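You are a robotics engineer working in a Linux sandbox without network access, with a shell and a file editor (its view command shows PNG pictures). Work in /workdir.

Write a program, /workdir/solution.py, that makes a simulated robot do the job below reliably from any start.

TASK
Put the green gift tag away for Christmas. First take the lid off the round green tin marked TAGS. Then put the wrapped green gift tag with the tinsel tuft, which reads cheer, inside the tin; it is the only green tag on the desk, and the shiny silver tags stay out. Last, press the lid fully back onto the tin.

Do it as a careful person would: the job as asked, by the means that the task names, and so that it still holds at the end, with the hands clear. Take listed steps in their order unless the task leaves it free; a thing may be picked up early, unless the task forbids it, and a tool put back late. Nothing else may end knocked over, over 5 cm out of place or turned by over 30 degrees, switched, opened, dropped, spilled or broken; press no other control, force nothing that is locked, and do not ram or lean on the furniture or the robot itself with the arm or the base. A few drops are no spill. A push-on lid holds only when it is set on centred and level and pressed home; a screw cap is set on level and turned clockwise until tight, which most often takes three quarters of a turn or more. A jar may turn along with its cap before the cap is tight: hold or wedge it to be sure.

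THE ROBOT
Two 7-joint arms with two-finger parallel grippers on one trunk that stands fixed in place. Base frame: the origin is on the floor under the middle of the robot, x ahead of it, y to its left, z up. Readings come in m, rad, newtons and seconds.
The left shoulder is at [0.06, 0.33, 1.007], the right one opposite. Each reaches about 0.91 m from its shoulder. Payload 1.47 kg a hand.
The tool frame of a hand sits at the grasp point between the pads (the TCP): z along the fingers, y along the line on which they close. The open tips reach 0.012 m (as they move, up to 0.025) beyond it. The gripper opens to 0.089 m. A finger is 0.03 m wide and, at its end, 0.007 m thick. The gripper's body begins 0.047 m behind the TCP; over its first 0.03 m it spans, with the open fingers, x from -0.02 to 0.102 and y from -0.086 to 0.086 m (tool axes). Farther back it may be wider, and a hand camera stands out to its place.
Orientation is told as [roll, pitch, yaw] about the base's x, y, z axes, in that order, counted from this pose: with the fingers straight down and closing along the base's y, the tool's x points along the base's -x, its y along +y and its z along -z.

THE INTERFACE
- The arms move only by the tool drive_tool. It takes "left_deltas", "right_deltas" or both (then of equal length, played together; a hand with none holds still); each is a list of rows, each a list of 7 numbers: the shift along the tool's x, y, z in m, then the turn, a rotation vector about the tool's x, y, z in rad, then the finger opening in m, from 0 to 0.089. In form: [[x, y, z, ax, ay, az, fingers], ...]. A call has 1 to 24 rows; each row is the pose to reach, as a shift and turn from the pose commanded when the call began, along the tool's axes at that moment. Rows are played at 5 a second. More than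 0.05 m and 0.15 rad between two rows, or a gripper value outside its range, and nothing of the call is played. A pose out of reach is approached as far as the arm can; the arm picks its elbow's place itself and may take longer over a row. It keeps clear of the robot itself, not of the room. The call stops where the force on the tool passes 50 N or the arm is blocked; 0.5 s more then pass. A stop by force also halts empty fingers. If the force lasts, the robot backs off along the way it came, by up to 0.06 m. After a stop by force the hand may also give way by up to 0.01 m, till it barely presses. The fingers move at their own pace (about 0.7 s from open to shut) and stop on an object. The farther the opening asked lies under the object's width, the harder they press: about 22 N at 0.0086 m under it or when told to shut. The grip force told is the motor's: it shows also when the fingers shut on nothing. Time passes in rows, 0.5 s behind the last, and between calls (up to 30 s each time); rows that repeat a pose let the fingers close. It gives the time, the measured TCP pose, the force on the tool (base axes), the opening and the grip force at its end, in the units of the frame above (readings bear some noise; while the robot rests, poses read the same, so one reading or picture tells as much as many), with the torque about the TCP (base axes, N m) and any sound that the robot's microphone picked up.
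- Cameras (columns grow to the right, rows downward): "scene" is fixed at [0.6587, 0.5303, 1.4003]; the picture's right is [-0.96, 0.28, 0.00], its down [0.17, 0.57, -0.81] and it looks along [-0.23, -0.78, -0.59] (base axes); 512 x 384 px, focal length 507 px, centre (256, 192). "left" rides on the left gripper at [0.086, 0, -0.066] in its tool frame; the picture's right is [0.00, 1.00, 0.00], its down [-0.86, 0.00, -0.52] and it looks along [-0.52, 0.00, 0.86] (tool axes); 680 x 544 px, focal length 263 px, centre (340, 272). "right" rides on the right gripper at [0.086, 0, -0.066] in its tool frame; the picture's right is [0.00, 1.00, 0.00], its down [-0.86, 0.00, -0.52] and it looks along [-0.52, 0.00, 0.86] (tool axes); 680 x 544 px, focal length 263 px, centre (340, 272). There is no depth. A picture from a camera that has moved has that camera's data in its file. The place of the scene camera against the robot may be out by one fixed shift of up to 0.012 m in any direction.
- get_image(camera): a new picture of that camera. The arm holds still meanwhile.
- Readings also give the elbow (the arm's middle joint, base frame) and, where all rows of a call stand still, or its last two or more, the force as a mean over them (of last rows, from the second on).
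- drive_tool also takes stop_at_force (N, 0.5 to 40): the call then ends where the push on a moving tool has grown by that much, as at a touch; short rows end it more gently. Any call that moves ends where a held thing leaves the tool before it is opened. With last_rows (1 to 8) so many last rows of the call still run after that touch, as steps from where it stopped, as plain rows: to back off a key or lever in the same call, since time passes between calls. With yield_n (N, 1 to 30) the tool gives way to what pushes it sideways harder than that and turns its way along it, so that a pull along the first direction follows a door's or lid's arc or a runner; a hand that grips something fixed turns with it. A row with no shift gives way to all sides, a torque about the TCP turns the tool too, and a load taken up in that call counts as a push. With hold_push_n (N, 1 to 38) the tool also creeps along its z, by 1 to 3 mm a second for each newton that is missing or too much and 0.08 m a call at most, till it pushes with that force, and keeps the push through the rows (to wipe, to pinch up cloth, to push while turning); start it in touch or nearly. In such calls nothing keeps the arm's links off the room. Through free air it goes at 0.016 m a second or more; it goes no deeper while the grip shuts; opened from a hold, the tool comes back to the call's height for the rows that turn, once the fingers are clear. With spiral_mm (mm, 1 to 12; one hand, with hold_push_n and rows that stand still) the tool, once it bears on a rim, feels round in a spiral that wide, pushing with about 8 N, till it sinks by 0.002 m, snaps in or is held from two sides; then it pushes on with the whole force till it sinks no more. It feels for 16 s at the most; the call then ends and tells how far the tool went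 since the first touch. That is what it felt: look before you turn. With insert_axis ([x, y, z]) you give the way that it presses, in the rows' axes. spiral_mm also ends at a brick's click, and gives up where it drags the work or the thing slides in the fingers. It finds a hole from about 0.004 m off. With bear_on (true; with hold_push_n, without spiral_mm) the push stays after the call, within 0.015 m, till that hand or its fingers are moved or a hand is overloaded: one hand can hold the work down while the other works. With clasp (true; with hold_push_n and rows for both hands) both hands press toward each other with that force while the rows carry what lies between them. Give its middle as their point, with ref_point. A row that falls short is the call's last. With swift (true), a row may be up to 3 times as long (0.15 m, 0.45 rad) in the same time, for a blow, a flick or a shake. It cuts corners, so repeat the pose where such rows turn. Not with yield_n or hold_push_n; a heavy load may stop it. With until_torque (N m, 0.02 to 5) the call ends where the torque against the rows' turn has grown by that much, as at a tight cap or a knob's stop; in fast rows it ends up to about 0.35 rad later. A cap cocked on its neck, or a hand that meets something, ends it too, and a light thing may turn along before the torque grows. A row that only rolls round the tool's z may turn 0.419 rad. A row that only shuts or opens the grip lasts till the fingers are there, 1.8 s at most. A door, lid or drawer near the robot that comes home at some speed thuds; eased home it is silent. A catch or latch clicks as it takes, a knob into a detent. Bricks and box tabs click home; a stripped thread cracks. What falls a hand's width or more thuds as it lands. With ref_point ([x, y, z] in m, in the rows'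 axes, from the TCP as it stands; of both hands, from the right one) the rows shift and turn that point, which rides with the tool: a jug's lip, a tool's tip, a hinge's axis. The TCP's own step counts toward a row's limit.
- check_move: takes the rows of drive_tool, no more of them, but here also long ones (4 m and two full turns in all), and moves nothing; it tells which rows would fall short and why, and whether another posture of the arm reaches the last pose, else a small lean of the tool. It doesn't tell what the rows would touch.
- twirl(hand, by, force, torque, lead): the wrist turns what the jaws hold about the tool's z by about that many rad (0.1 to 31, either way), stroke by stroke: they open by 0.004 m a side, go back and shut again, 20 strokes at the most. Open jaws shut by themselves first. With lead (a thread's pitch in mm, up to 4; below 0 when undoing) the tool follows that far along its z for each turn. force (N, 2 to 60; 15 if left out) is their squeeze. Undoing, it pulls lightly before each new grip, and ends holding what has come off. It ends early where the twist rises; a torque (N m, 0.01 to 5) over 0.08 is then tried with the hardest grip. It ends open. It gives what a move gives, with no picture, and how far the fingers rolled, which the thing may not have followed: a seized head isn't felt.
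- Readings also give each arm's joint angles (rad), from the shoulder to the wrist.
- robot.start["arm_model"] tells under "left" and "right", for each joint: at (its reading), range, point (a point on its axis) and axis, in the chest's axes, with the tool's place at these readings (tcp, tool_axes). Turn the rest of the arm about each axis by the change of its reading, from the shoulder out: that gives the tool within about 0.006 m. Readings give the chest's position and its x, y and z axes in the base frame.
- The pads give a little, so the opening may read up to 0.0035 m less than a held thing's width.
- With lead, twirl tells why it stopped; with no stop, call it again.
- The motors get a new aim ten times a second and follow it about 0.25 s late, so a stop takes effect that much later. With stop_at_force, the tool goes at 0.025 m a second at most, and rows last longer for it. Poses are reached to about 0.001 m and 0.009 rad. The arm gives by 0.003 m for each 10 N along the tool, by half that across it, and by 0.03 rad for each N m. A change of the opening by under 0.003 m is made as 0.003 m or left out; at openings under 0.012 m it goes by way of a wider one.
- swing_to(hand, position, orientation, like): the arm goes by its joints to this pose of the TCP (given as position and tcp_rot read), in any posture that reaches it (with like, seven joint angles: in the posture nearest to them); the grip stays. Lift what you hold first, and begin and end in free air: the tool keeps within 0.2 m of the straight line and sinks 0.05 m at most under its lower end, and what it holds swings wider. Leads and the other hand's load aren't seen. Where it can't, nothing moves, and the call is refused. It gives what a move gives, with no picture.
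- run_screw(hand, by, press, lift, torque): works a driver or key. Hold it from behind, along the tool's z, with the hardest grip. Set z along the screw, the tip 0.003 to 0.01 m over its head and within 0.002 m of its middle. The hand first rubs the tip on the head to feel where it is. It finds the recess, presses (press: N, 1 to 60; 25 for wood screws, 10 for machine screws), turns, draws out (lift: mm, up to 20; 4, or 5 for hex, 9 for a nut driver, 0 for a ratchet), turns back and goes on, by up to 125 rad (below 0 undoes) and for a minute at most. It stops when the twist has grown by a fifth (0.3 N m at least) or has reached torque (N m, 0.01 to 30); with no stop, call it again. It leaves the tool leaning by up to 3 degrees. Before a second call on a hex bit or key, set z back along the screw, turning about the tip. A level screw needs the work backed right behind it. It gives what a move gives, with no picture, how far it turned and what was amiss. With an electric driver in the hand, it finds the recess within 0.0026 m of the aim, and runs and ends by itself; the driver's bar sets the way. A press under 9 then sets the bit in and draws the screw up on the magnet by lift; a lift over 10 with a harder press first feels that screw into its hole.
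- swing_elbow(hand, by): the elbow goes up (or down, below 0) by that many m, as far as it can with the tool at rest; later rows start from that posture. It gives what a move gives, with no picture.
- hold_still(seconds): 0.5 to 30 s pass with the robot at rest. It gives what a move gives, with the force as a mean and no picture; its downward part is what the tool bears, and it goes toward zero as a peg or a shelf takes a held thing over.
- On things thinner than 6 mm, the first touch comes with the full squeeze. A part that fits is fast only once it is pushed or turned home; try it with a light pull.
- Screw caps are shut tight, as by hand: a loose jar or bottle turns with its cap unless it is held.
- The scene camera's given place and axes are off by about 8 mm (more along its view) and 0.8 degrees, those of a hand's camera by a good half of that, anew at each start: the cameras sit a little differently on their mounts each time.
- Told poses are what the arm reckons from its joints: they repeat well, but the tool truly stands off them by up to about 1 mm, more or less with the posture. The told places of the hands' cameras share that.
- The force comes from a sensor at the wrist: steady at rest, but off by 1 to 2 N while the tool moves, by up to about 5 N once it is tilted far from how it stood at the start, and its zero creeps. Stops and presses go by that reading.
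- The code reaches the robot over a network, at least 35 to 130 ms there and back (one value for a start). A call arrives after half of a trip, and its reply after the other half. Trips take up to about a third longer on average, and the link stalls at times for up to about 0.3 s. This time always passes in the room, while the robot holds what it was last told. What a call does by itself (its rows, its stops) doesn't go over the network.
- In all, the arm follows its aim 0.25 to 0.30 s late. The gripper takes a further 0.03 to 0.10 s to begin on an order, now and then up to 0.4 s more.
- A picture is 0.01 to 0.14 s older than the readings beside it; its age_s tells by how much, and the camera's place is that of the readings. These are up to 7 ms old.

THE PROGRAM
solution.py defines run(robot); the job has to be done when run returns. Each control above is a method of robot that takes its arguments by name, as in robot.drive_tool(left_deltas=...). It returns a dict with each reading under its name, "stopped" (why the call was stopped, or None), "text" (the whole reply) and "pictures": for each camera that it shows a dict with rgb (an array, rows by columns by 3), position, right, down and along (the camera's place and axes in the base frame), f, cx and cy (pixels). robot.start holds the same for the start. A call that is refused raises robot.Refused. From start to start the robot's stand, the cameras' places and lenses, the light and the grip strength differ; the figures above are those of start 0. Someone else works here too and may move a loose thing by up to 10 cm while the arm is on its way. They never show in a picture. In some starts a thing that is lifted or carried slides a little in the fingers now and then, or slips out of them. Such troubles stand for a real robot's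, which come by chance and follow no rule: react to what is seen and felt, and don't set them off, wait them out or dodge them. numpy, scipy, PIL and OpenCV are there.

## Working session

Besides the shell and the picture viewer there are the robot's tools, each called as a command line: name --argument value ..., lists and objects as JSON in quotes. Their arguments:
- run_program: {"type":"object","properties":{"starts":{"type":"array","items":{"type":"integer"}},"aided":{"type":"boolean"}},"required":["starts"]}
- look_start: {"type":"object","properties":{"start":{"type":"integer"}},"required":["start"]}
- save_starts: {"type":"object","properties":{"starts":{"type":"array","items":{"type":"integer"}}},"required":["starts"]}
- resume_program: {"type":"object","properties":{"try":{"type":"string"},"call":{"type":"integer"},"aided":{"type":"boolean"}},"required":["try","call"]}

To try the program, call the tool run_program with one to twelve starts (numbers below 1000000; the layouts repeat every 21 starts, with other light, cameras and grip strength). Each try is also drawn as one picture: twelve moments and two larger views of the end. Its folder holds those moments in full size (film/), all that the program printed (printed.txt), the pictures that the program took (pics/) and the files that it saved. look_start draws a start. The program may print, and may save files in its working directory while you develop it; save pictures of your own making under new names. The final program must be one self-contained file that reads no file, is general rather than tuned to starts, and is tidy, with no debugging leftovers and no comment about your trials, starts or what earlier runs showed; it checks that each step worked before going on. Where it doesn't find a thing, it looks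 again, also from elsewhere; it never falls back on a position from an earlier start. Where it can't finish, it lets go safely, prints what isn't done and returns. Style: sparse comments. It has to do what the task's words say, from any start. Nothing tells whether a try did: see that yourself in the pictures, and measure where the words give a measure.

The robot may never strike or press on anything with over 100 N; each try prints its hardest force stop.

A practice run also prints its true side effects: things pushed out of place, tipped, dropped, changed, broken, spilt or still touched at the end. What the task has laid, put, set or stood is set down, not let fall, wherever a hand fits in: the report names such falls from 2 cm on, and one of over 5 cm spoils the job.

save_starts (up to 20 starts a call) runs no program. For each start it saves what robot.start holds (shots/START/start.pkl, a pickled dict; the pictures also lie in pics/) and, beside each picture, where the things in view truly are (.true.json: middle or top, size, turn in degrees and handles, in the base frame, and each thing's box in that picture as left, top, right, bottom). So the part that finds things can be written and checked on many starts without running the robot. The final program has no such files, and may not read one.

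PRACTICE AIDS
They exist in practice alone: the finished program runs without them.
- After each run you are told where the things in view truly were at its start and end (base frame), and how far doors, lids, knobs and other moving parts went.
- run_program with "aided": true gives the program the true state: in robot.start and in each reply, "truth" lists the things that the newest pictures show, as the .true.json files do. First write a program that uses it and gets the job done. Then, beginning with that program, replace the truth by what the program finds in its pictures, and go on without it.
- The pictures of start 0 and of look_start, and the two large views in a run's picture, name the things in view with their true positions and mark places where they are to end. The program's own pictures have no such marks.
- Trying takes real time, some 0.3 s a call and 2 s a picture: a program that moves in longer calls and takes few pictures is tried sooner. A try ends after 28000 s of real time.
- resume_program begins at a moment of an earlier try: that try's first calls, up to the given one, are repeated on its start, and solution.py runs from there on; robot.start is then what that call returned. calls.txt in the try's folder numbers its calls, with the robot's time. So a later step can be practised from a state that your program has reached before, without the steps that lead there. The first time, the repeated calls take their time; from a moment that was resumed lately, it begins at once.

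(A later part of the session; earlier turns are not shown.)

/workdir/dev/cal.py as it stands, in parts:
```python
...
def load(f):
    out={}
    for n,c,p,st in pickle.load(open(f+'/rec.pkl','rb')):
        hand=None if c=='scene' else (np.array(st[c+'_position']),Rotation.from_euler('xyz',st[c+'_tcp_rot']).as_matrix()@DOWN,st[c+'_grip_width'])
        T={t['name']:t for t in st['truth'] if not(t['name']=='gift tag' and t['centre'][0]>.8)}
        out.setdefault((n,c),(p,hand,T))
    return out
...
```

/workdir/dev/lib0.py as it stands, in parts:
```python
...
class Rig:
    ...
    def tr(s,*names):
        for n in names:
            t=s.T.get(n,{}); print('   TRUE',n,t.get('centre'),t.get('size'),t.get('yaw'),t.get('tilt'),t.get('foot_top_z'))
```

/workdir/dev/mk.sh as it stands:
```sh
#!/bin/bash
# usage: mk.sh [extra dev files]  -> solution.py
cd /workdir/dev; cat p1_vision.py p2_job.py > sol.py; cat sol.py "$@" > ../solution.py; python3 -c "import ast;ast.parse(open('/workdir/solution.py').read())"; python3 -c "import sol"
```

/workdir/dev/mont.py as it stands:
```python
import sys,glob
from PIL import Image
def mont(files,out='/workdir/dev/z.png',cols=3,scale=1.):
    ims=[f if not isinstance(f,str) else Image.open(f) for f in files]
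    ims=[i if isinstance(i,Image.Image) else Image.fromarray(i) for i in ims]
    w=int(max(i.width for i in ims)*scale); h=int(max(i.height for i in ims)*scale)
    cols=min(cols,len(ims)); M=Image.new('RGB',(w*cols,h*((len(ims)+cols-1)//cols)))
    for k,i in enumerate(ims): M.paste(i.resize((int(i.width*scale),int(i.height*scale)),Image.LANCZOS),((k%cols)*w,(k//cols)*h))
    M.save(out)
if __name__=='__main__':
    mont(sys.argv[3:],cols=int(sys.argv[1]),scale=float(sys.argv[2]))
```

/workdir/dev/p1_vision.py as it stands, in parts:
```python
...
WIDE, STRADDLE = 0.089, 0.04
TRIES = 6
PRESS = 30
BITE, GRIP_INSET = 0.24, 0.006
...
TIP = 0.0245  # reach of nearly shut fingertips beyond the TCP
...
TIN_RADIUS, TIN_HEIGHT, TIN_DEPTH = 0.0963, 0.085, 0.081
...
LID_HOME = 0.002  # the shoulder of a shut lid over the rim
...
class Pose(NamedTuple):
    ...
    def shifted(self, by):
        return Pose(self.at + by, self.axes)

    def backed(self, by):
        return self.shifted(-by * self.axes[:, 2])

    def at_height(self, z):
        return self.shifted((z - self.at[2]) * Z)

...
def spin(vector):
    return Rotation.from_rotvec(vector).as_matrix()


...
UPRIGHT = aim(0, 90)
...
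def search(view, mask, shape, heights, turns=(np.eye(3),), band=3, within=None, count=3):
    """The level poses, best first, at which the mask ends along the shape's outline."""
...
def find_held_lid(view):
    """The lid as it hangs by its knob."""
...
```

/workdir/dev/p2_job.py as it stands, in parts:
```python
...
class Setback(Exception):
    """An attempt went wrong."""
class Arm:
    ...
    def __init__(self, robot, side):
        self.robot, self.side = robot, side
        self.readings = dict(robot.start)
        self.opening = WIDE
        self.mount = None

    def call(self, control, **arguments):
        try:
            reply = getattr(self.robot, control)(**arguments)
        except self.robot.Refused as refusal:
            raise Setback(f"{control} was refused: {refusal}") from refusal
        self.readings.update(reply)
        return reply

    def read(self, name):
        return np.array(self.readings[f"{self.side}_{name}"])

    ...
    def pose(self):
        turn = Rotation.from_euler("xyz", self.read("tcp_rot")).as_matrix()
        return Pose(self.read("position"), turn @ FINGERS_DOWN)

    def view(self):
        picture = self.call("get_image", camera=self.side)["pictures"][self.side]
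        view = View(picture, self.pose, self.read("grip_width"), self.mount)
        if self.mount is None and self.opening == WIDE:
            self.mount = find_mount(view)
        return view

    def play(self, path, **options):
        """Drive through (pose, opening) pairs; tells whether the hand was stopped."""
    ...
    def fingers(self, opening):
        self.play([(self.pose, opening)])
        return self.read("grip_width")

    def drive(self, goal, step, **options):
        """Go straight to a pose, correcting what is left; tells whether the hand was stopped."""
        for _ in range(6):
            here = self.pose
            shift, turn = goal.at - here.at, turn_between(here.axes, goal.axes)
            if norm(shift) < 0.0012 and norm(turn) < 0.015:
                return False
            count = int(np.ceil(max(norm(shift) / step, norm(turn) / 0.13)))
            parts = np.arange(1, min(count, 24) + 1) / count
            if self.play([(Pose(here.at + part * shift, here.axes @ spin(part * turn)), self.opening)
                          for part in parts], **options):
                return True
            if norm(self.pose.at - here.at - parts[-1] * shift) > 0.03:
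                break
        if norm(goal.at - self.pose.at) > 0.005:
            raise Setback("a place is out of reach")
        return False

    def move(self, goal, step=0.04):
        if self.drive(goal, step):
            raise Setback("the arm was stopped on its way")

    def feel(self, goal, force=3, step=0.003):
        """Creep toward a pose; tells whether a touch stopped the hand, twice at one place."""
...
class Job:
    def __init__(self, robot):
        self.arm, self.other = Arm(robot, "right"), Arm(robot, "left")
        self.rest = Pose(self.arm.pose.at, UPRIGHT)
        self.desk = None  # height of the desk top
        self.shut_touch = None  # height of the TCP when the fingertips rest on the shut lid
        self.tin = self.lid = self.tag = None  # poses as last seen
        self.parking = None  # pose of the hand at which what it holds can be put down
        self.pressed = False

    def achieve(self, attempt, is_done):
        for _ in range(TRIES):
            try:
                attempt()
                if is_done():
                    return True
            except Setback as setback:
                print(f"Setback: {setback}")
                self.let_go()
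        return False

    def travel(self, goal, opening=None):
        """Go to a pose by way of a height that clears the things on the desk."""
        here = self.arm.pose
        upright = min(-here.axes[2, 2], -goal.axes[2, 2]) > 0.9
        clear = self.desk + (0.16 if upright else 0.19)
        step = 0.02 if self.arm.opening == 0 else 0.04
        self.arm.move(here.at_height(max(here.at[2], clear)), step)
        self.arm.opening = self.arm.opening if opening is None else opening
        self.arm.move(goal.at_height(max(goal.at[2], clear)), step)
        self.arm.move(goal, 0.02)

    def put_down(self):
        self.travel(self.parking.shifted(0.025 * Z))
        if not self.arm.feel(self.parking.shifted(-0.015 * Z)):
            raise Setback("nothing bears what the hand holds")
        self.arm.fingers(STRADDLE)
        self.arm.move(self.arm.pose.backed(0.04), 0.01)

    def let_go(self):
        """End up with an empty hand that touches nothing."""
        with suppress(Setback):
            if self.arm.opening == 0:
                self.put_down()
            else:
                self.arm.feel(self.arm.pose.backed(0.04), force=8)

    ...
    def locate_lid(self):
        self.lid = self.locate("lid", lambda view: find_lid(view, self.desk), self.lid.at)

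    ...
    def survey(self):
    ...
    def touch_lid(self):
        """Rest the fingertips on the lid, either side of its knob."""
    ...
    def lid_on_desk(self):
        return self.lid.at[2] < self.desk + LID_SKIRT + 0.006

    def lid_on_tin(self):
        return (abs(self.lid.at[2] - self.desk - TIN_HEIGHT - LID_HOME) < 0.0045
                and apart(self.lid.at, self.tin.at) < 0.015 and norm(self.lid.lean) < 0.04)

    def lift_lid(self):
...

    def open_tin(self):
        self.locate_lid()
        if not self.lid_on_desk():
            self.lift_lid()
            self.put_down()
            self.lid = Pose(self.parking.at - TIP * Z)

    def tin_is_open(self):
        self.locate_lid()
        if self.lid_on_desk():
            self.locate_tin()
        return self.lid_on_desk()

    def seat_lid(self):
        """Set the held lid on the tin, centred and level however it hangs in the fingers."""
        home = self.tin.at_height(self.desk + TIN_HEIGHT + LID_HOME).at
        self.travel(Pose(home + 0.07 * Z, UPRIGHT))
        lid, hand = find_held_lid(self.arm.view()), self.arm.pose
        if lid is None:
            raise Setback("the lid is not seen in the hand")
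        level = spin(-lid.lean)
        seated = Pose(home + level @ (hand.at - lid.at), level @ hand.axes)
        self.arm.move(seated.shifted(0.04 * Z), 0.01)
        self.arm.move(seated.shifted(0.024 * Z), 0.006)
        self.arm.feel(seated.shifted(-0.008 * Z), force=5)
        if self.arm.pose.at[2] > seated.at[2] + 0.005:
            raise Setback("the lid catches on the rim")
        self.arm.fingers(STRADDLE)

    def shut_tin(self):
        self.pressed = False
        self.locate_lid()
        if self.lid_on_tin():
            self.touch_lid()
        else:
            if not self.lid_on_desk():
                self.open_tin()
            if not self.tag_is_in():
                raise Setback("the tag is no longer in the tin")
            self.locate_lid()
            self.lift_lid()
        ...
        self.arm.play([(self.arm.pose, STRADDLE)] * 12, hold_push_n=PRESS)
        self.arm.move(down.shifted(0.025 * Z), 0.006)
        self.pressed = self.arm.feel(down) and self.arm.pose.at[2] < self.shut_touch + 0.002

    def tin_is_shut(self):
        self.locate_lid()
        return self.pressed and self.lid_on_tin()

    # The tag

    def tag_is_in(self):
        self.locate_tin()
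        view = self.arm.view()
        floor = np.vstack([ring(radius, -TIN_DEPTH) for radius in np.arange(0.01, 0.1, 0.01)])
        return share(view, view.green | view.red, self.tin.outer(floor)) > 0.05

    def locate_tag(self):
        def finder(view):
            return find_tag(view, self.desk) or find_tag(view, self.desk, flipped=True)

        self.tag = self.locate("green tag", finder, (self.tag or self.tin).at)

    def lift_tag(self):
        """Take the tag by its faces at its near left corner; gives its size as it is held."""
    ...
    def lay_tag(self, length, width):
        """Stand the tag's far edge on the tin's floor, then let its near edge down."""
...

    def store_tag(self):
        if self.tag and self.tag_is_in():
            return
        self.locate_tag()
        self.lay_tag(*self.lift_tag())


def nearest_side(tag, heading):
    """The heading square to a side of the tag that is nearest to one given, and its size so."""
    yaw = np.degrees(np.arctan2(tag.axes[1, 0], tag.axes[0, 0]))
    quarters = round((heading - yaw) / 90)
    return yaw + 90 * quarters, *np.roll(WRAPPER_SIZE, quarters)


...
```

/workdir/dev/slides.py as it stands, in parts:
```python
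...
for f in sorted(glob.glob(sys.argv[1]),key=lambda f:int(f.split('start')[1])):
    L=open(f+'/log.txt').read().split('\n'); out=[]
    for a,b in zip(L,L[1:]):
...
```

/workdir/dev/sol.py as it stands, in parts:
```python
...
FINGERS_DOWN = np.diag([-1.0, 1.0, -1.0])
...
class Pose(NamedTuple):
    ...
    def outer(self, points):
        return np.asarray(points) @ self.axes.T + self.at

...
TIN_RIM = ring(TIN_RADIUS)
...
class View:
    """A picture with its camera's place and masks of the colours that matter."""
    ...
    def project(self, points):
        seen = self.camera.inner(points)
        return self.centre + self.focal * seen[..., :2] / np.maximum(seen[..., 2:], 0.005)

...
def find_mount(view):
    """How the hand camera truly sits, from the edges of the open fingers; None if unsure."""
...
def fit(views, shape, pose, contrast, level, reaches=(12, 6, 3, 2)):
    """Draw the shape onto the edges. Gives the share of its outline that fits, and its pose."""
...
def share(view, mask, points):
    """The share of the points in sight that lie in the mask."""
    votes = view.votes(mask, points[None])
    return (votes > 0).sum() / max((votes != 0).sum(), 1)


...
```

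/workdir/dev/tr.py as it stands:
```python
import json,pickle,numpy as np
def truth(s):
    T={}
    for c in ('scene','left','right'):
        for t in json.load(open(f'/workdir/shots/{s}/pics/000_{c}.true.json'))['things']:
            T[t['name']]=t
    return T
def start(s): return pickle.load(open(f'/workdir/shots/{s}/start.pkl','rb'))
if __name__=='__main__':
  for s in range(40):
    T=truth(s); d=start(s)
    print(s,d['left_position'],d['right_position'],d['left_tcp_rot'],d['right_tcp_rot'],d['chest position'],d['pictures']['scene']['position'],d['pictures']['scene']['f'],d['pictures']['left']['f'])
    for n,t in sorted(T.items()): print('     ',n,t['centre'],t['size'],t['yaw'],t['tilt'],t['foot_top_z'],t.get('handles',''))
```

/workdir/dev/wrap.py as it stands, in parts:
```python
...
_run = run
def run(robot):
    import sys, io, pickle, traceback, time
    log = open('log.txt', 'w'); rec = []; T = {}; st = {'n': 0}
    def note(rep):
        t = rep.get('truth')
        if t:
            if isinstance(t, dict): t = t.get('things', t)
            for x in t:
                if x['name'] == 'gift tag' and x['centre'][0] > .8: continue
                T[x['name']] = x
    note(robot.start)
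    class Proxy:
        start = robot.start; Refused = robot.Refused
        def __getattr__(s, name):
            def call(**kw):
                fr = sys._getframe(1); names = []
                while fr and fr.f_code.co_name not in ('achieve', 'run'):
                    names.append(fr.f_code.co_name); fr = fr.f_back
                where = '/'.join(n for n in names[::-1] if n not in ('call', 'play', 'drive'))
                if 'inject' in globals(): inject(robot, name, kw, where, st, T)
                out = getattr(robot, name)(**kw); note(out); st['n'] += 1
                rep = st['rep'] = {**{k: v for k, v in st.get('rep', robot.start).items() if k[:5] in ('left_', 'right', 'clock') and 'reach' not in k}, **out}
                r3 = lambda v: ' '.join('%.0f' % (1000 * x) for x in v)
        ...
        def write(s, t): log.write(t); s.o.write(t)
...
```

View /workdir/runs/011_start0/film.png

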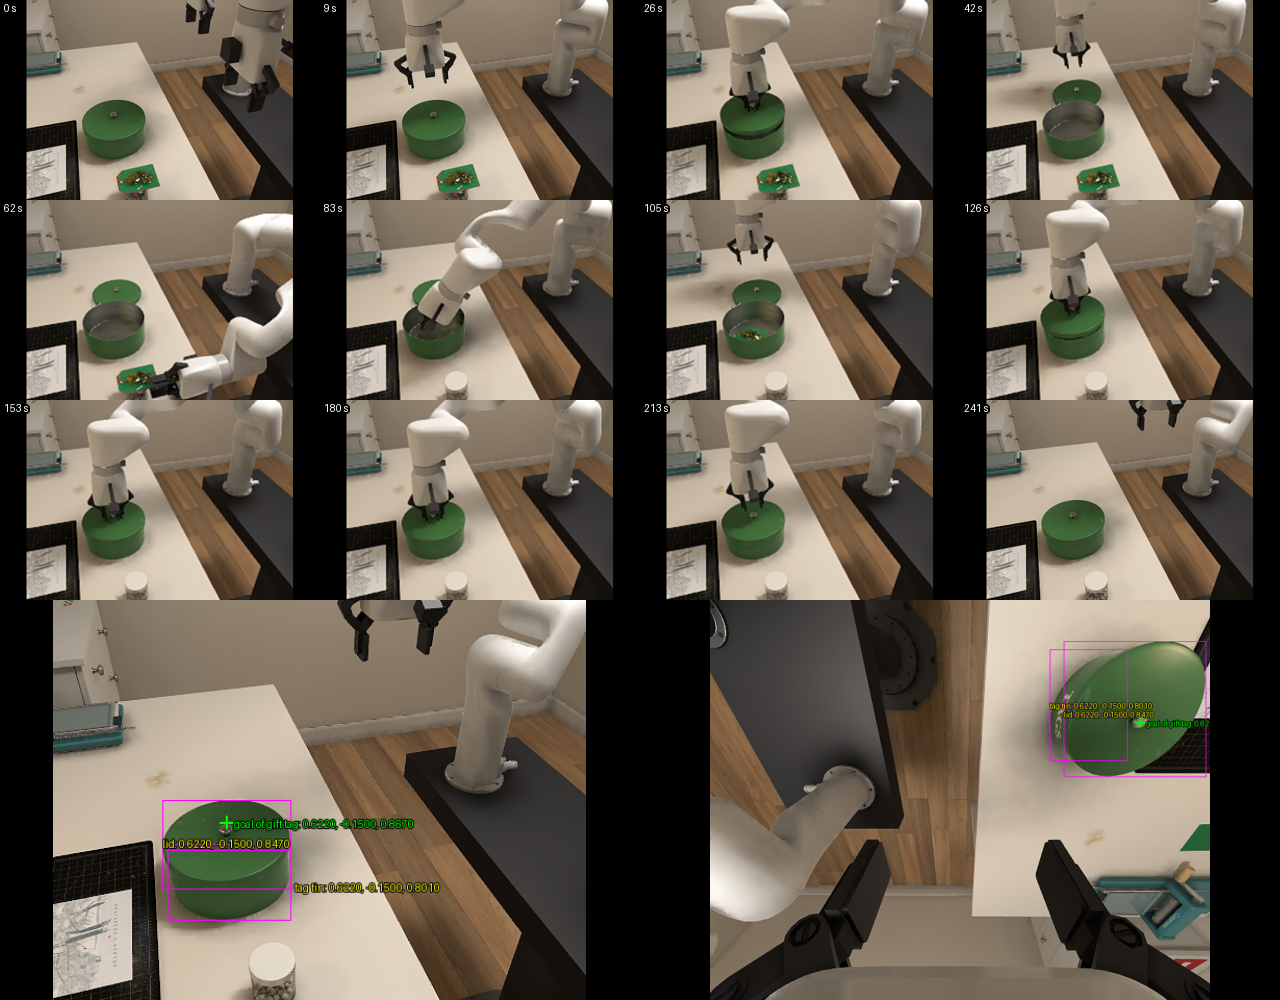

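```bash
cd /workdir && python3 - <<'E'
s=open('dev/p2_job.py').read()
def cut(a,b,new):
    global s
    i=s.index(a); j=s.index(b,i) if b else len(s); s=s[:i]+new+s[j:]
def rep(a,b):
    global s
    assert s.count(a)==1,(a,s.count(a)); s=s.replace(a,b)
rep("        self.mount = None\n\n","        self.mount = None\n        self.sounds = \"\"\n\n")
rep("        self.readings.update(reply)\n","        self.readings.update(reply)\n        self.sounds += str(reply.get(\"heard\", \"\"))\n")
rep("def drive(self, goal, step, **options):","def drive(self, goal, step, within=0.0012, **options):")
rep("if norm(shift) < 0.0012 and","if norm(shift) < within and")
rep("if norm(goal.at - self.pose.at) > 0.005:","if norm(goal.at - self.pose.at) > 0.006:")
rep("""    def move(self, goal, step=0.04):
        if self.drive(goal, step):""","""    def move(self, goal, step=0.04, within=0.004):
        if self.drive(goal, step, within):""")
cut("        self.pressed = False\n\n    def achieve","    def travel","""        self.steps_done = 0

    def attempt(self):
        \"\"\"Do whatever is left of the job.\"\"\"
        if self.tin is None:
            self.survey()
        self.locate_lid()
        if self.steps_done < 2 or not self.lid_on_tin():
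            self.open_tin()
            self.steps_done = 1
            self.store_tag()
            self.steps_done = 2
            self.seat_lid()
        self.press_lid()
        self.steps_done = 3

""")
cut("    def open_tin(self):","    # The tag","""    def open_tin(self):
        if not self.lid_on_desk():
            self.lift_lid()
            self.put_down()
            self.lid = Pose(self.parking.at - TIP * Z)

    def seat_lid(self):
        \"\"\"Set the lid on the tin, centred and level however it hangs in the fingers.\"\"\"
        self.locate_lid()
        self.lift_lid()
        home = self.tin.at_height(self.desk + TIN_HEIGHT + LID_HOME).at
        self.travel(Pose(home + 0.07 * Z, UPRIGHT))
        lid, hand = find_held_lid(self.arm.view()), self.arm.pose
        if lid is None:
            raise Setback("the lid is not seen in the hand")
        level = spin(-lid.lean)
        seated = Pose(home + level @ (hand.at - lid.at), level @ hand.axes)
        self.arm.move(seated.shifted(0.04 * Z), 0.01)
        self.arm.move(seated.shifted(0.024 * Z), 0.006, within=0.001)
        self.arm.feel(seated.shifted(-0.008 * Z), force=5)
        if self.arm.pose.at[2] > seated.at[2] + 0.005:
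            raise Setback("the lid catches on the rim")
        self.arm.fingers(STRADDLE)
        self.lid = Pose(home)
        self.locate_lid()

    def press_lid(self):
        self.touch_lid()
        contact = self.arm.pose
        self.arm.play([(contact, STRADDLE)] * 12, hold_push_n=PRESS)
        self.arm.drive(contact.backed(0.02), 0.02, within=0.015)
        self.arm.move(contact.backed(0.01), within=0.002)
        self.arm.feel(contact.backed(-0.02))
        sunk = self.arm.pose.at[2] < self.shut_touch + 0.002
        snapped = self.arm.sounds.rfind("snap") > self.arm.sounds.rfind("pop")
        self.locate_lid()
        if not (sunk and snapped and self.lid_on_tin()):
            raise Setback("the lid has not gone home")

""")
cut("    def store_tag(self):","def nearest_side","""    def store_tag(self):
        if not self.tag_is_in():
            self.locate_tag()
            self.lay_tag(*self.lift_tag())
            if not self.tag_is_in():
                raise Setback("the tag is not in the tin")


""")
cut("def run(robot):",None,"""def run(robot):
    job = Job(robot)
    for _ in range(ATTEMPTS):
        try:
            job.attempt()
            break
        except Setback as setback:
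            print(f"Setback: {setback}.")
            job.let_go()
    if job.desk is not None:
        with suppress(Setback):
            job.travel(job.rest)
    undone = STEPS[job.steps_done:]
    print(f"Not done: {', '.join(undone)}." if undone else "Done.")
""")
open('dev/p2_job.py','w').write(s)
s=open('dev/p1_vision.py').read()
rep("TRIES = 6\n","ATTEMPTS = 8\nSTEPS = [\"take the lid off\", \"put the green tag into the tin\", \"press the lid back on\"]\n")
open('dev/p1_vision.py','w').write(s)
E
cat > dev/sm.py <<'E'
"""one line per run: python3 dev/sm.py 013"""
import sys,glob,re
for f in sorted(sum((glob.glob(f'/workdir/runs/{a}_*') for a in sys.argv[1:]),[]),key=lambda f:(f[:18],int(f.split('start')[1].split('_')[0]))):
    L=open(f+'/log.txt').read().split('\n'); ev=[]
    for l in L:
        m=re.search(r'heard ([^|]*)',l)
        if m: ev.append('%s@%s:%s'%(m[1].strip(),l.split()[0],l.split()[2].replace('attempt/','').split('/')[0]))
        elif l and not l[0].isdigit(): ev.append('<'+l.replace('Setback: ','')+'>')
        if 'SHORT' in l: ev.append('SHORT@'+l.split()[0])
    print(f.split('/')[-1],' '.join(ev))
E
cat > dev/lg.py <<'E'
"""python3 dev/lg.py 013_start5 from to"""
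import sys,re
a,b=int(sys.argv[2]),int(sys.argv[3]); n=0; last={}
for l in open(f'/workdir/runs/{sys.argv[1]}/log.txt'):
    l=l.rstrip()
    if l and l[0].isdigit(): n=int(l.split()[0])
    if a<=n<=b:
        P=[p.strip() for p in l.replace('attempt/','').replace('locate/look_at/','').split('|')]; out=[]
        for p in P:
            k=p[:4]
            if k in('lid ','tin ','tag '):
                if last.get(k)==p: continue
                last[k]=p
            out.append(re.sub(r"STOP .{40}",'STOP',p))
        print('|'.join(out).replace(', ',' '))
E
dev/mk.sh wrap.py
```

```text
(no output)
```

run_program --starts '[1,6,12,13,14,19,21,26,29,30,31,32]' --aided true

```text
start 1: the program ran to its end; ended at 133 s after 93 calls; force stops 0; side effects: none; picture: runs/013_start1/film.png
truly, at the start (base frame, m): tag tin middle [0.57, -0.05, 0.801], turned -90.0 degrees; gift tag middle [0.55, 0.19, 0.833], turned -90.0 degrees; lid middle [0.57, -0.05, 0.847], turned -90.0 degrees; jar lid middle [0.55, 0.19, 0.822], turned -90.0 degrees; pearl beads jar middle [0.55, 0.19, 0.792], turned -90.0 degrees
truly, at the end (base frame, m): tag tin middle [0.57, -0.05, 0.801], turned -90.0 degrees; gift tag middle [0.594, -0.059, 0.768], turned -119.0 degrees; lid middle [0.57, -0.05, 0.847], turned -90.0 degrees; jar lid middle [0.55, 0.19, 0.822], turned -90.0 degrees; pearl beads jar middle [0.55, 0.19, 0.792], turned -90.0 degrees
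truly, parts that move: cover of the winter card turns from 0 (shut) to 170 (open) degrees: -0 at the start, -0 to -0 on the way, -0 at the end
Done.

start 6: the program ran to its end; ended at 245 s after 178 calls; force stops 0; side effects: none; picture: runs/013_start6/film.png
truly, at the start (base frame, m): tag tin middle [0.62, -0.15, 0.801], turned -90.0 degrees; gift tag middle [0.6, 0.09, 0.833], turned -90.0 degrees; lid middle [0.62, -0.15, 0.847], turned -90.0 degrees; pearl beads jar middle [0.6, 0.09, 0.792], turned -90.0 degrees
truly, at the end (base frame, m): tag tin middle [0.621, -0.15, 0.801], turned -90.0 degrees; gift tag middle [0.604, 0.092, 0.833], turned -87.0 degrees
truly, parts that move: cover of the winter card turns from 0 (shut) to 170 (open) degrees: -0 at the start, -0 to -0 on the way, -0 at the end
Setback: the tin is no longer where it was.
Setback: a place is out of reach.
Setback: a place is out of reach.
Setback: a place is out of reach.
Setback: a place is out of reach.
Setback: a place is out of reach.
Setback: a place is out of reach.
Setback: a place is out of reach.
Not done: put the green tag into the tin, press the lid back on.

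start 12: the program ran to its end; ended at 137 s after 96 calls; force stops 0; side effects: none; picture: runs/013_start12/film.png
truly, at the start (base frame, m): tag tin middle [0.62, -0.1, 0.801], turned -90.0 degrees; gift tag middle [0.6, 0.14, 0.833], turned -90.0 degrees; lid middle [0.62, -0.1, 0.847], turned -90.0 degrees; pearl beads jar middle [0.6, 0.14, 0.792], turned -90.0 degrees
truly, at the end (base frame, m): tag tin middle [0.619, -0.099, 0.801], turned -90.0 degrees; gift tag middle [0.643, -0.113, 0.768], turned -120.0 degrees; lid middle [0.619, -0.099, 0.847], turned -87.0 degrees
truly, parts that move: cover of the winter card turns from 0 (shut) to 170 (open) degrees: -0 at the start, -0 to -0 on the way, -0 at the end
Done.

start 13: the program ran to its end; ended at 156 s after 117 calls; force stops 0; side effects: none; picture: runs/013_start13/film.png
truly, at the start (base frame, m): tag tin middle [0.62, -0.1, 0.801], turned -90.0 degrees; gift tag middle [0.6, 0.14, 0.833], turned -90.0 degrees; jar lid middle [0.6, 0.14, 0.822], turned -90.0 degrees; pearl beads jar middle [0.6, 0.14, 0.792], turned -90.0 degrees; lid middle [0.62, -0.1, 0.847], turned -90.0 degrees
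truly, at the end (base frame, m): tag tin middle [0.618, -0.101, 0.801], turned -90.0 degrees; gift tag middle [0.643, -0.109, 0.768], turned -114.0 degrees; lid middle [0.618, -0.101, 0.848], turned -92.0 degrees
truly, parts that move: cover of the winter card turns from 0 (shut) to 170 (open) degrees: -0 at the start, -0 to -0 on the way, -0 at the end
Setback: the fingers are empty.
Done.

start 14: the program ran to its end; ended at 137 s after 92 calls; force stops 0; side effects: none; picture: runs/013_start14/film.png
truly, at the start (base frame, m): tag tin middle [0.62, -0.1, 0.801], turned -90.0 degrees; gift tag middle [0.6, 0.14, 0.833], turned -90.0 degrees; lid middle [0.62, -0.1, 0.847], turned -90.0 degrees; pearl beads jar middle [0.6, 0.14, 0.792], turned -90.0 degrees
truly, at the end (base frame, m): tag tin middle [0.62, -0.1, 0.801], turned -90.0 degrees; gift tag middle [0.645, -0.104, 0.768], turned -114.0 degrees; lid middle [0.62, -0.1, 0.847], turned -91.0 degrees
truly, parts that move: cover of the winter card turns from 0 (shut) to 170 (open) degrees: -0 at the start, -0 to -0 on the way, -0 at the end
Done.

start 19: the program ran to its end; ended at 134 s after 95 calls; force stops 0; side effects: none; picture: runs/013_start19/film.png
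truly, at the start (base frame, m): tag tin middle [0.62, -0.1, 0.801], turned -90.0 degrees; gift tag middle [0.6, 0.14, 0.833], turned -90.0 degrees; lid middle [0.62, -0.1, 0.847], turned -90.0 degrees; pearl beads jar middle [0.6, 0.14, 0.792], turned -90.0 degrees
truly, at the end (base frame, m): tag tin middle [0.62, -0.1, 0.801], turned -90.0 degrees; gift tag middle [0.644, -0.11, 0.768], turned -118.0 degrees; lid middle [0.62, -0.1, 0.847], turned -89.0 degrees
truly, parts that move: cover of the winter card turns from 0 (shut) to 170 (open) degrees: -0 at the start, -0 to -0 on the way, -0 at the end
Setback: the fingers are empty.
Done.

start 21: the program ran to its end; ended at 126 s after 93 calls; force stops 0; side effects: none; picture: runs/013_start21/film.png
truly, at the start (base frame, m): tag tin middle [0.62, -0.15, 0.801], turned -90.0 degrees; gift tag middle [0.6, 0.09, 0.833], turned -90.0 degrees; lid middle [0.62, -0.15, 0.847], turned -90.0 degrees; pearl beads jar middle [0.6, 0.09, 0.792], turned -90.0 degrees
truly, at the end (base frame, m): tag tin middle [0.62, -0.15, 0.801], turned -90.0 degrees; gift tag middle [0.644, -0.164, 0.768], turned -119.0 degrees; lid middle [0.62, -0.15, 0.847], turned -91.0 degrees
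truly, parts that move: cover of the winter card turns from 0 (shut) to 170 (open) degrees: -0 at the start, -0 to -0 on the way, -0 at the end
Done.

start 26: the program ran to its end; ended at 200 s after 141 calls; force stops 0; side effects: none; picture: runs/013_start26/film.png
truly, at the start (base frame, m): tag tin middle [0.62, -0.1, 0.801], turned -90.0 degrees; gift tag middle [0.6, 0.14, 0.833], turned -90.0 degrees; pearl beads jar middle [0.6, 0.14, 0.792], turned -90.0 degrees; lid middle [0.62, -0.1, 0.847], turned -90.0 degrees
truly, at the end (base frame, m): tag tin middle [0.619, -0.1, 0.801], turned -90.0 degrees; gift tag middle [0.604, 0.141, 0.833], turned -87.0 degrees
truly, parts that move: cover of the winter card turns from 0 (shut) to 170 (open) degrees: -0 at the start, -0 to -0 on the way, -0 at the end
Setback: the tin is no longer where it was.
Setback: a place is out of reach.
Setback: a place is out of reach.
Setback: a place is out of reach.
Setback: a place is out of reach.
Setback: a place is out of reach.
Setback: a place is out of reach.
Setback: a place is out of reach.
Not done: put the green tag into the tin, press the lid back on.

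start 29: the program ran to its end; ended at 143 s after 97 calls; force stops 0; side effects: none; picture: runs/013_start29/film.png
truly, at the start (base frame, m): tag tin middle [0.62, -0.1, 0.801], turned -90.0 degrees; gift tag middle [0.6, 0.14, 0.833], turned -90.0 degrees; lid middle [0.62, -0.1, 0.847], turned -90.0 degrees; pearl beads jar middle [0.6, 0.14, 0.792], turned -90.0 degrees
truly, at the end (base frame, m): tag tin middle [0.62, -0.101, 0.801], turned -90.0 degrees; gift tag middle [0.645, -0.112, 0.768], turned -119.0 degrees; lid middle [0.62, -0.101, 0.847], turned -90.0 degrees
truly, parts that move: cover of the winter card turns from 0 (shut) to 170 (open) degrees: -0 at the start, -0 to -0 on the way, -0 at the end
Done.

start 30: the program ran to its end; ended at 125 s after 94 calls; force stops 0; side effects: none; picture: runs/013_start30/film.png
truly, at the start (base frame, m): tag tin middle [0.62, -0.15, 0.801], turned -90.0 degrees; gift tag middle [0.6, 0.09, 0.833], turned -90.0 degrees; lid middle [0.62, -0.15, 0.847], turned -90.0 degrees; jar lid middle [0.6, 0.09, 0.822], turned -90.0 degrees; pearl beads jar middle [0.6, 0.09, 0.792], turned -90.0 degrees
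truly, at the end (base frame, m): tag tin middle [0.619, -0.15, 0.801], turned -90.0 degrees; gift tag middle [0.644, -0.161, 0.768], turned -116.0 degrees; lid middle [0.619, -0.15, 0.847], turned -94.0 degrees
truly, parts that move: cover of the winter card turns from 0 (shut) to 170 (open) degrees: -0 at the start, -0 to -0 on the way, -0 at the end
Done.

start 31: the program ran to its end; ended at 134 s after 94 calls; force stops 0; side effects: none; picture: runs/013_start31/film.png
truly, at the start (base frame, m): tag tin middle [0.57, -0.05, 0.801], turned -90.0 degrees; gift tag middle [0.55, 0.19, 0.833], turned -90.0 degrees; pearl beads jar middle [0.55, 0.19, 0.792], turned -90.0 degrees; lid middle [0.57, -0.05, 0.847], turned -90.0 degrees
truly, at the end (base frame, m): tag tin middle [0.571, -0.05, 0.801], turned -90.0 degrees; gift tag middle [0.595, -0.063, 0.768], turned -118.0 degrees; lid middle [0.571, -0.05, 0.847], turned -93.0 degrees; jar lid middle [0.55, 0.19, 0.822], turned -90.0 degrees; pearl beads jar middle [0.55, 0.19, 0.792], turned -90.0 degrees
truly, parts that move: cover of the winter card turns from 0 (shut) to 170 (open) degrees: -0 at the start, -0 to -0 on the way, -0 at the end
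Done.

start 32: the program ran to its end; ended at 196 s after 142 calls; force stops 0; side effects: none; picture: runs/013_start32/film.png
truly, at the start (base frame, m): tag tin middle [0.62, -0.1, 0.801], turned -90.0 degrees; gift tag middle [0.6, 0.14, 0.833], turned -90.0 degrees; lid middle [0.62, -0.1, 0.847], turned -90.0 degrees; pearl beads jar middle [0.6, 0.14, 0.792], turned -90.0 degrees
truly, at the end (base frame, m): tag tin middle [0.621, -0.1, 0.801], turned -90.0 degrees; gift tag middle [0.6, 0.14, 0.833], turned -89.0 degrees; lid middle [0.581, -0.349, 0.776], turned -90.0 degrees
truly, parts that move: cover of the winter card turns from 0 (shut) to 170 (open) degrees: -0 at the start, -0 to -0 on the way, -0 at the end
Setback: the tin is no longer where it was.
Setback: a place is out of reach.
Setback: a place is out of reach.
Setback: a place is out of reach.
Setback: a place is out of reach.
Setback: a place is out of reach.
Setback: a place is out of reach.
Setback: a place is out of reach.
Not done: put the green tag into the tin, press the lid back on.
```

```bash
cd /workdir && python3 dev/sm.py 013
```

```text
013_start1 pop@19:open_tin snap@74:seat_lid <Done.>
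013_start6 pop@19:open_tin <the tin is no longer where it was.> SHORT@61 <a place is out of reach.> SHORT@62 SHORT@63 SHORT@64 SHORT@65 SHORT@66 SHORT@67 SHORT@79 <a place is out of reach.> SHORT@80 SHORT@81 SHORT@82 SHORT@83 SHORT@84 SHORT@85 SHORT@97 <a place is out of reach.> SHORT@98 SHORT@99 SHORT@100 SHORT@101 SHORT@102 SHORT@103 SHORT@116 <a place is out of reach.> SHORT@117 SHORT@118 SHORT@119 SHORT@120 SHORT@121 SHORT@122 SHORT@134 <a place is out of reach.> SHORT@135 SHORT@136 SHORT@137 SHORT@138 SHORT@139 SHORT@140 SHORT@152 <a place is out of reach.> SHORT@153 SHORT@154 SHORT@155 SHORT@156 SHORT@157 SHORT@158 SHORT@170 <a place is out of reach.> SHORT@171 SHORT@172 SHORT@173 SHORT@174 SHORT@175 SHORT@176 <Not done: put the green tag into the tin, press the lid back on.>
013_start12 pop@20:open_tin snap@76:seat_lid <Done.>
013_start13 pop@19:open_tin <the fingers are empty.> snap@100:seat_lid <Done.>
013_start14 pop@20:open_tin snap@73:seat_lid <Done.>
013_start19 pop@20:open_tin thud@22:open_tin <the fingers are empty.> snap@75:seat_lid <Done.>
013_start21 pop@19:open_tin snap@74:seat_lid <Done.>
013_start26 pop@20:open_tin <the tin is no longer where it was.> SHORT@61 <a place is out of reach.> SHORT@74 <a place is out of reach.> SHORT@87 <a place is out of reach.> SHORT@100 <a place is out of reach.> SHORT@113 <a place is out of reach.> SHORT@126 <a place is out of reach.> SHORT@139 <a place is out of reach.> <Not done: put the green tag into the tin, press the lid back on.>
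013_start29 pop@20:open_tin snap@79:seat_lid <Done.>
013_start30 pop@19:open_tin snap@76:seat_lid <Done.>
013_start31 pop@19:open_tin snap@75:seat_lid <Done.>
013_start32 pop@20:open_tin <the tin is no longer where it was.> SHORT@62 <a place is out of reach.> SHORT@75 <a place is out of reach.> SHORT@88 <a place is out of reach.> SHORT@101 <a place is out of reach.> SHORT@114 <a place is out of reach.> SHORT@127 <a place is out of reach.> SHORT@140 <a place is out of reach.> <Not done: put the green tag into the tin, press the lid back on.>
```

```bash
cd /workdir && python3 dev/lg.py 013_start32 38 62; cat > dev/rv.py <<'E'
import sys; sys.path.insert(0,'/workdir/dev')
import pickle
from sol import *
from mont import mont
np.set_printoptions(precision=2,suppress=True,linewidth=200)
def views(run):
    """list of (n, where, View, truth, rgb, state) for the right camera"""
    out=[]; m=None
    for n,c,p,st in pickle.load(open(f'/workdir/runs/{run}/rec.pkl','rb')):
        if c!='right': continue
        hand=Pose(np.array(st['right_position']),Rotation.from_euler('xyz',st['right_tcp_rot']).as_matrix()@FINGERS_DOWN)
        v=View(p,hand,st['right_grip_width'],m)
        if m is None and st['right_grip_width']>.085: m=find_mount(v)
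        out.append((n,st['where'],v,{t['name']:t for t in st['truth']},np.array(p['rgb']),st))
    return out
def draw(im,v,P,c=(255,0,0)):
    for u in v.project(P): cv2.circle(im,tuple(np.clip(u,-9999,9999).astype(int)),1,c,-1)
    return im
E
cat > dev/t.py <<'E'
from rv import *
L=[]
for r in ('013_start6','013_start26','013_start32'):
    for n,w,v,T,im,st in views(r)[:12]:
        if r[-2:]=='32': print(n,w[8:30],st['right_joint angles'])
        if 'lay_tag' in w:
            for g in search(v, v.metal, TIN_RIM, [.759 + TIN_HEIGHT]):
                q,p=fit([v], TIN_RIM, g, different, level=True); print(r,q,g.at*1000,p.at*1000,T['tag tin']['centre'],share(v,v.metal,p.outer(.92*TIN_RIM)))
                draw(im,v,p.outer(TIN_RIM))
            L.append(im[100:480,:420])
mont(L,cols=3,scale=1.2)
E
python3 dev/t.py; python3 - <<'E'
import sys; sys.path.insert(0,'/workdir/dev'); import tr
print([j['range'] for j in tr.start(0)['arm_model']['right']['joints']] if 'joints' in tr.start(0)['arm_model']['right'] else tr.start(0)['arm_model']['right'].keys())
E
cat dev/kin.py
```

```text
38 49s store_tag/lift_tag/feel|548.2 176.1 833.4|87 0 -90|w30.5 F[1.1 0.6 -2.0]|lid 581 -349 776 y-90 t0|tin 621 -100 801 y-90 t0|tag 600 140 833 y-90 t0
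39 50s store_tag/lift_tag/fingers|548.2 176.2 833.4|87 0 -90|w14.4 F[1.0 0.5 -1.9]
40 51s store_tag/lift_tag/fingers|548.4 176.1 833.9|87 0 -90|w1.7 F[1.1 0.7 -0.9]|tag 600 140 835 y-90 t3
41 53s store_tag/lift_tag/move|548.8 175.5 883.1|87 1 -90|w1.7 F[1.0 0.8 -2.4]|tag 601 140 884 y-89 t3
42 56s store_tag/lay_tag/move|619.4 -59.5 969.5|33 -0 -115|w1.7 F[0.8 0.4 -1.6]|tag 633 -105 929 y-115 t57
43 56s store_tag/lay_tag/view right|619.4 -59.5 969.5|33 -0 -115|w1.7 F[0.8 0.4 -1.6]
Setback: the tin is no longer where it was.
44 60s let_go/put_down/travel/move|548.2 175.4 947.7|87 0 -90|w1.7 F[1.0 0.8 -2.1]|tag 600 140 949 y-89 t3
45 62s let_go/put_down/travel/move|548.2 175.2 858.3|87 -0 -90|w1.7 F[0.9 0.8 -2.1]|tag 600 139 859 y-90 t3
46 64s let_go/put_down/feel|549.1 175.8 833.1|87 -0 -90|w1.7 F[0.6 0.9 -1.3] STOP|tag 601 140 834 y-90 t3
47 66s let_go/put_down/feel|548.3 175.5 833.4|87 0 -90|w1.7 F[1.2 1.7 -0.3] STOP|tag 601 140 835 y-89 t3
48 67s let_go/put_down/fingers|548.4 175.3 832.8|87 -0 -90|w40.1 F[1.3 0.6 -2.3]|tag 600 140 833 y-89 t0
49 68s let_go/put_down/move|508.7 175.8 835.0|87 -0 -90|w40.1 F[1.4 0.6 -2.3]
50 69s locate_lid/travel/move|507.9 175.2 946.7|87 -0 -90|w40.1 F[1.2 0.9 -2.4]
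51 73s locate_lid/travel/move|578.1 -370.1 945.9|0 0 -90|w88.8 F[-0.2 0.4 -0.2]
52 74s locate_lid/travel/move|581.3 -370.8 907.5|0 -0 -90|w88.8 F[-0.1 0.2 0.3]
53 74s locate_lid/view right|581.3 -370.8 907.5|0 -0 -90|w88.8 F[-0.1 0.2 0.3]
54 75s store_tag/tag_is_in/locate_tin/travel/move|580.5 -370.7 916.9|0 -0 -90|w88.8 F[0.4 0.0 0.0]
55 77s store_tag/tag_is_in/locate_tin/travel/move|621.7 -121.4 973.5|0 -0 -90|w88.8 F[0.8 -0.5 0.1]
56 77s store_tag/tag_is_in/locate_tin/view right|621.7 -121.4 973.5|0 -0 -90|w88.8 F[0.8 -0.5 0.1]
57 77s store_tag/tag_is_in/view right|621.7 -121.4 973.5|0 -0 -90|w88.8 F[0.8 -0.5 0.1]
58 79s store_tag/locate_tag/travel/move|521.1 117.8 948.8|35 0 -90|w88.8 F[0.3 0.1 -1.0]
59 80s store_tag/locate_tag/travel/move|522.2 116.7 936.2|35 0 -90|w88.8 F[0.2 0.2 -1.2]
60 80s store_tag/locate_tag/view right|522.2 116.7 936.2|35 0 -90|w88.8 F[0.2 0.2 -1.2]
61 81s store_tag/lift_tag/travel/move|522.3 115.8 947.2|35 0 -90|w88.8 F[-0.1 0.3 -1.3]
62 83s store_tag/lift_tag/travel/move|517.3 126.9 947.0|45 0 -90|w30.5 F[0.3 0.3 -1.5]  SHORT
Setback: a place is out of reach.
013_start6 0.18888888888888888 [ 640.68 -128.    844.  ] [ 638.36 -131.63  850.86] [0.621, -0.15, 0.801] 0.9797979797979798
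2 survey/view [1.042, -0.482, -0.384, 2.065, -0.173, 1.529, -2.433]
7 survey/locate_lid/loca [0.77, 0.499, -0.545, 1.484, 0.265, 1.232, -1.379]
9 locate_lid/locate/look [0.766, 0.485, -0.539, 1.442, 0.253, 1.279, -1.372]
12 open_tin/lift_lid/choo [0.562, 0.197, -0.705, 1.73, 0.134, 1.265, -1.749]
14 open_tin/lift_lid/touc [0.791, 0.565, -0.536, 1.475, 0.298, 1.187, -1.358]
30 store_tag/tag_is_in/lo [0.723, 0.497, -0.492, 1.412, 0.232, 1.295, -1.347]
31 store_tag/tag_is_in/vi [0.723, 0.497, -0.492, 1.412, 0.232, 1.295, -1.347]
32 store_tag/locate_tag/l [0.723, 0.497, -0.492, 1.412, 0.232, 1.295, -1.347]
34 store_tag/locate_tag/l [1.388, 0.386, -0.648, 1.749, -0.337, 0.672, -0.518]
43 store_tag/lay_tag/view [1.178, 0.38, -0.681, 1.792, -0.365, 0.759, -0.333]
013_start32 0.08888888888888889 [640.46 -79.6  844.  ] [633.55 -77.56 855.84] [0.621, -0.1, 0.801] 0.9038461538461539
53 locate_lid/locate/look [2.456, -0.29, -2.478, 1.923, -0.215, 0.995, -1.496]
56 store_tag/tag_is_in/lo [2.855, -0.616, -2.229, 1.408, -0.49, 1.356, -0.932]
dict_keys(['at', 'range', 'point', 'axis', 'slides', 'tcp', 'tool_axes'])
import sys; sys.path.insert(0,'/workdir/dev')
from tr import *
from lib0 import *
from scipy.optimize import least_squares
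M=start(0)['arm_model']
def fk(h,q):
    m=M[h]; R=np.eye(3); t=np.zeros(3); pts=[]
    for i in range(7):
        p=np.array(m['point'][i]); pts.append(R@p+t+[0,0,1.007])
        Q=Rot.from_rotvec(np.array(m['axis'][i])*(q[i]-m['at'][i])).as_matrix()
        t=t+R@(p-Q@p); R=R@Q
    return R@m['tcp']+t+[0,0,1.007],R@np.array(m['tool_axes']).T,np.array(pts)
def ik(h,p,R,q0):
    lo,hi=np.array(M[h]['range']).T
    def f(q):
        a,B,_=fk(h,q); return np.r_[(a-p)*10,Rot.from_matrix(R.T@B).as_rotvec()*3,(q-q0)*.01]
    r=least_squares(f,np.clip(q0,lo+.01,hi-.01),bounds=(lo,hi)); return r.x,np.linalg.norm(r.fun[:6])
def side(yaw,tilt,s):
    z=np.array([np.cos(np.radians(tilt)),0,-np.sin(np.radians(tilt))]); x=np.array([0,s,0.])
    return rot('z',yaw)@np.c_[x,np.cross(z,x),z]
if __name__=='__main__':
    h='left'
    for P in ([.54,.09,.829],[.49,.19,.829]):
      for s in (1,-1):
        for yaw in (0,-30,-60):
          for tilt in (5,20):
            q=np.array(M[h]['at']); p0,R0,_=fk(h,q); R=side(yaw,tilt,s); w=Rot.from_matrix(R0.T@R).as_rotvec()
            for u in np.linspace(0,1,15):
                q,e=ik(h,p0+(np.array(P)-p0)*u,R0@Rot.from_rotvec(w*u).as_matrix(),q)
            pts=fk(h,q)[2]
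            print(P,s,yaw,tilt,q.round(2),round(e,3),'elb',pts[3].round(2),'wr',pts[5].round(3))
```

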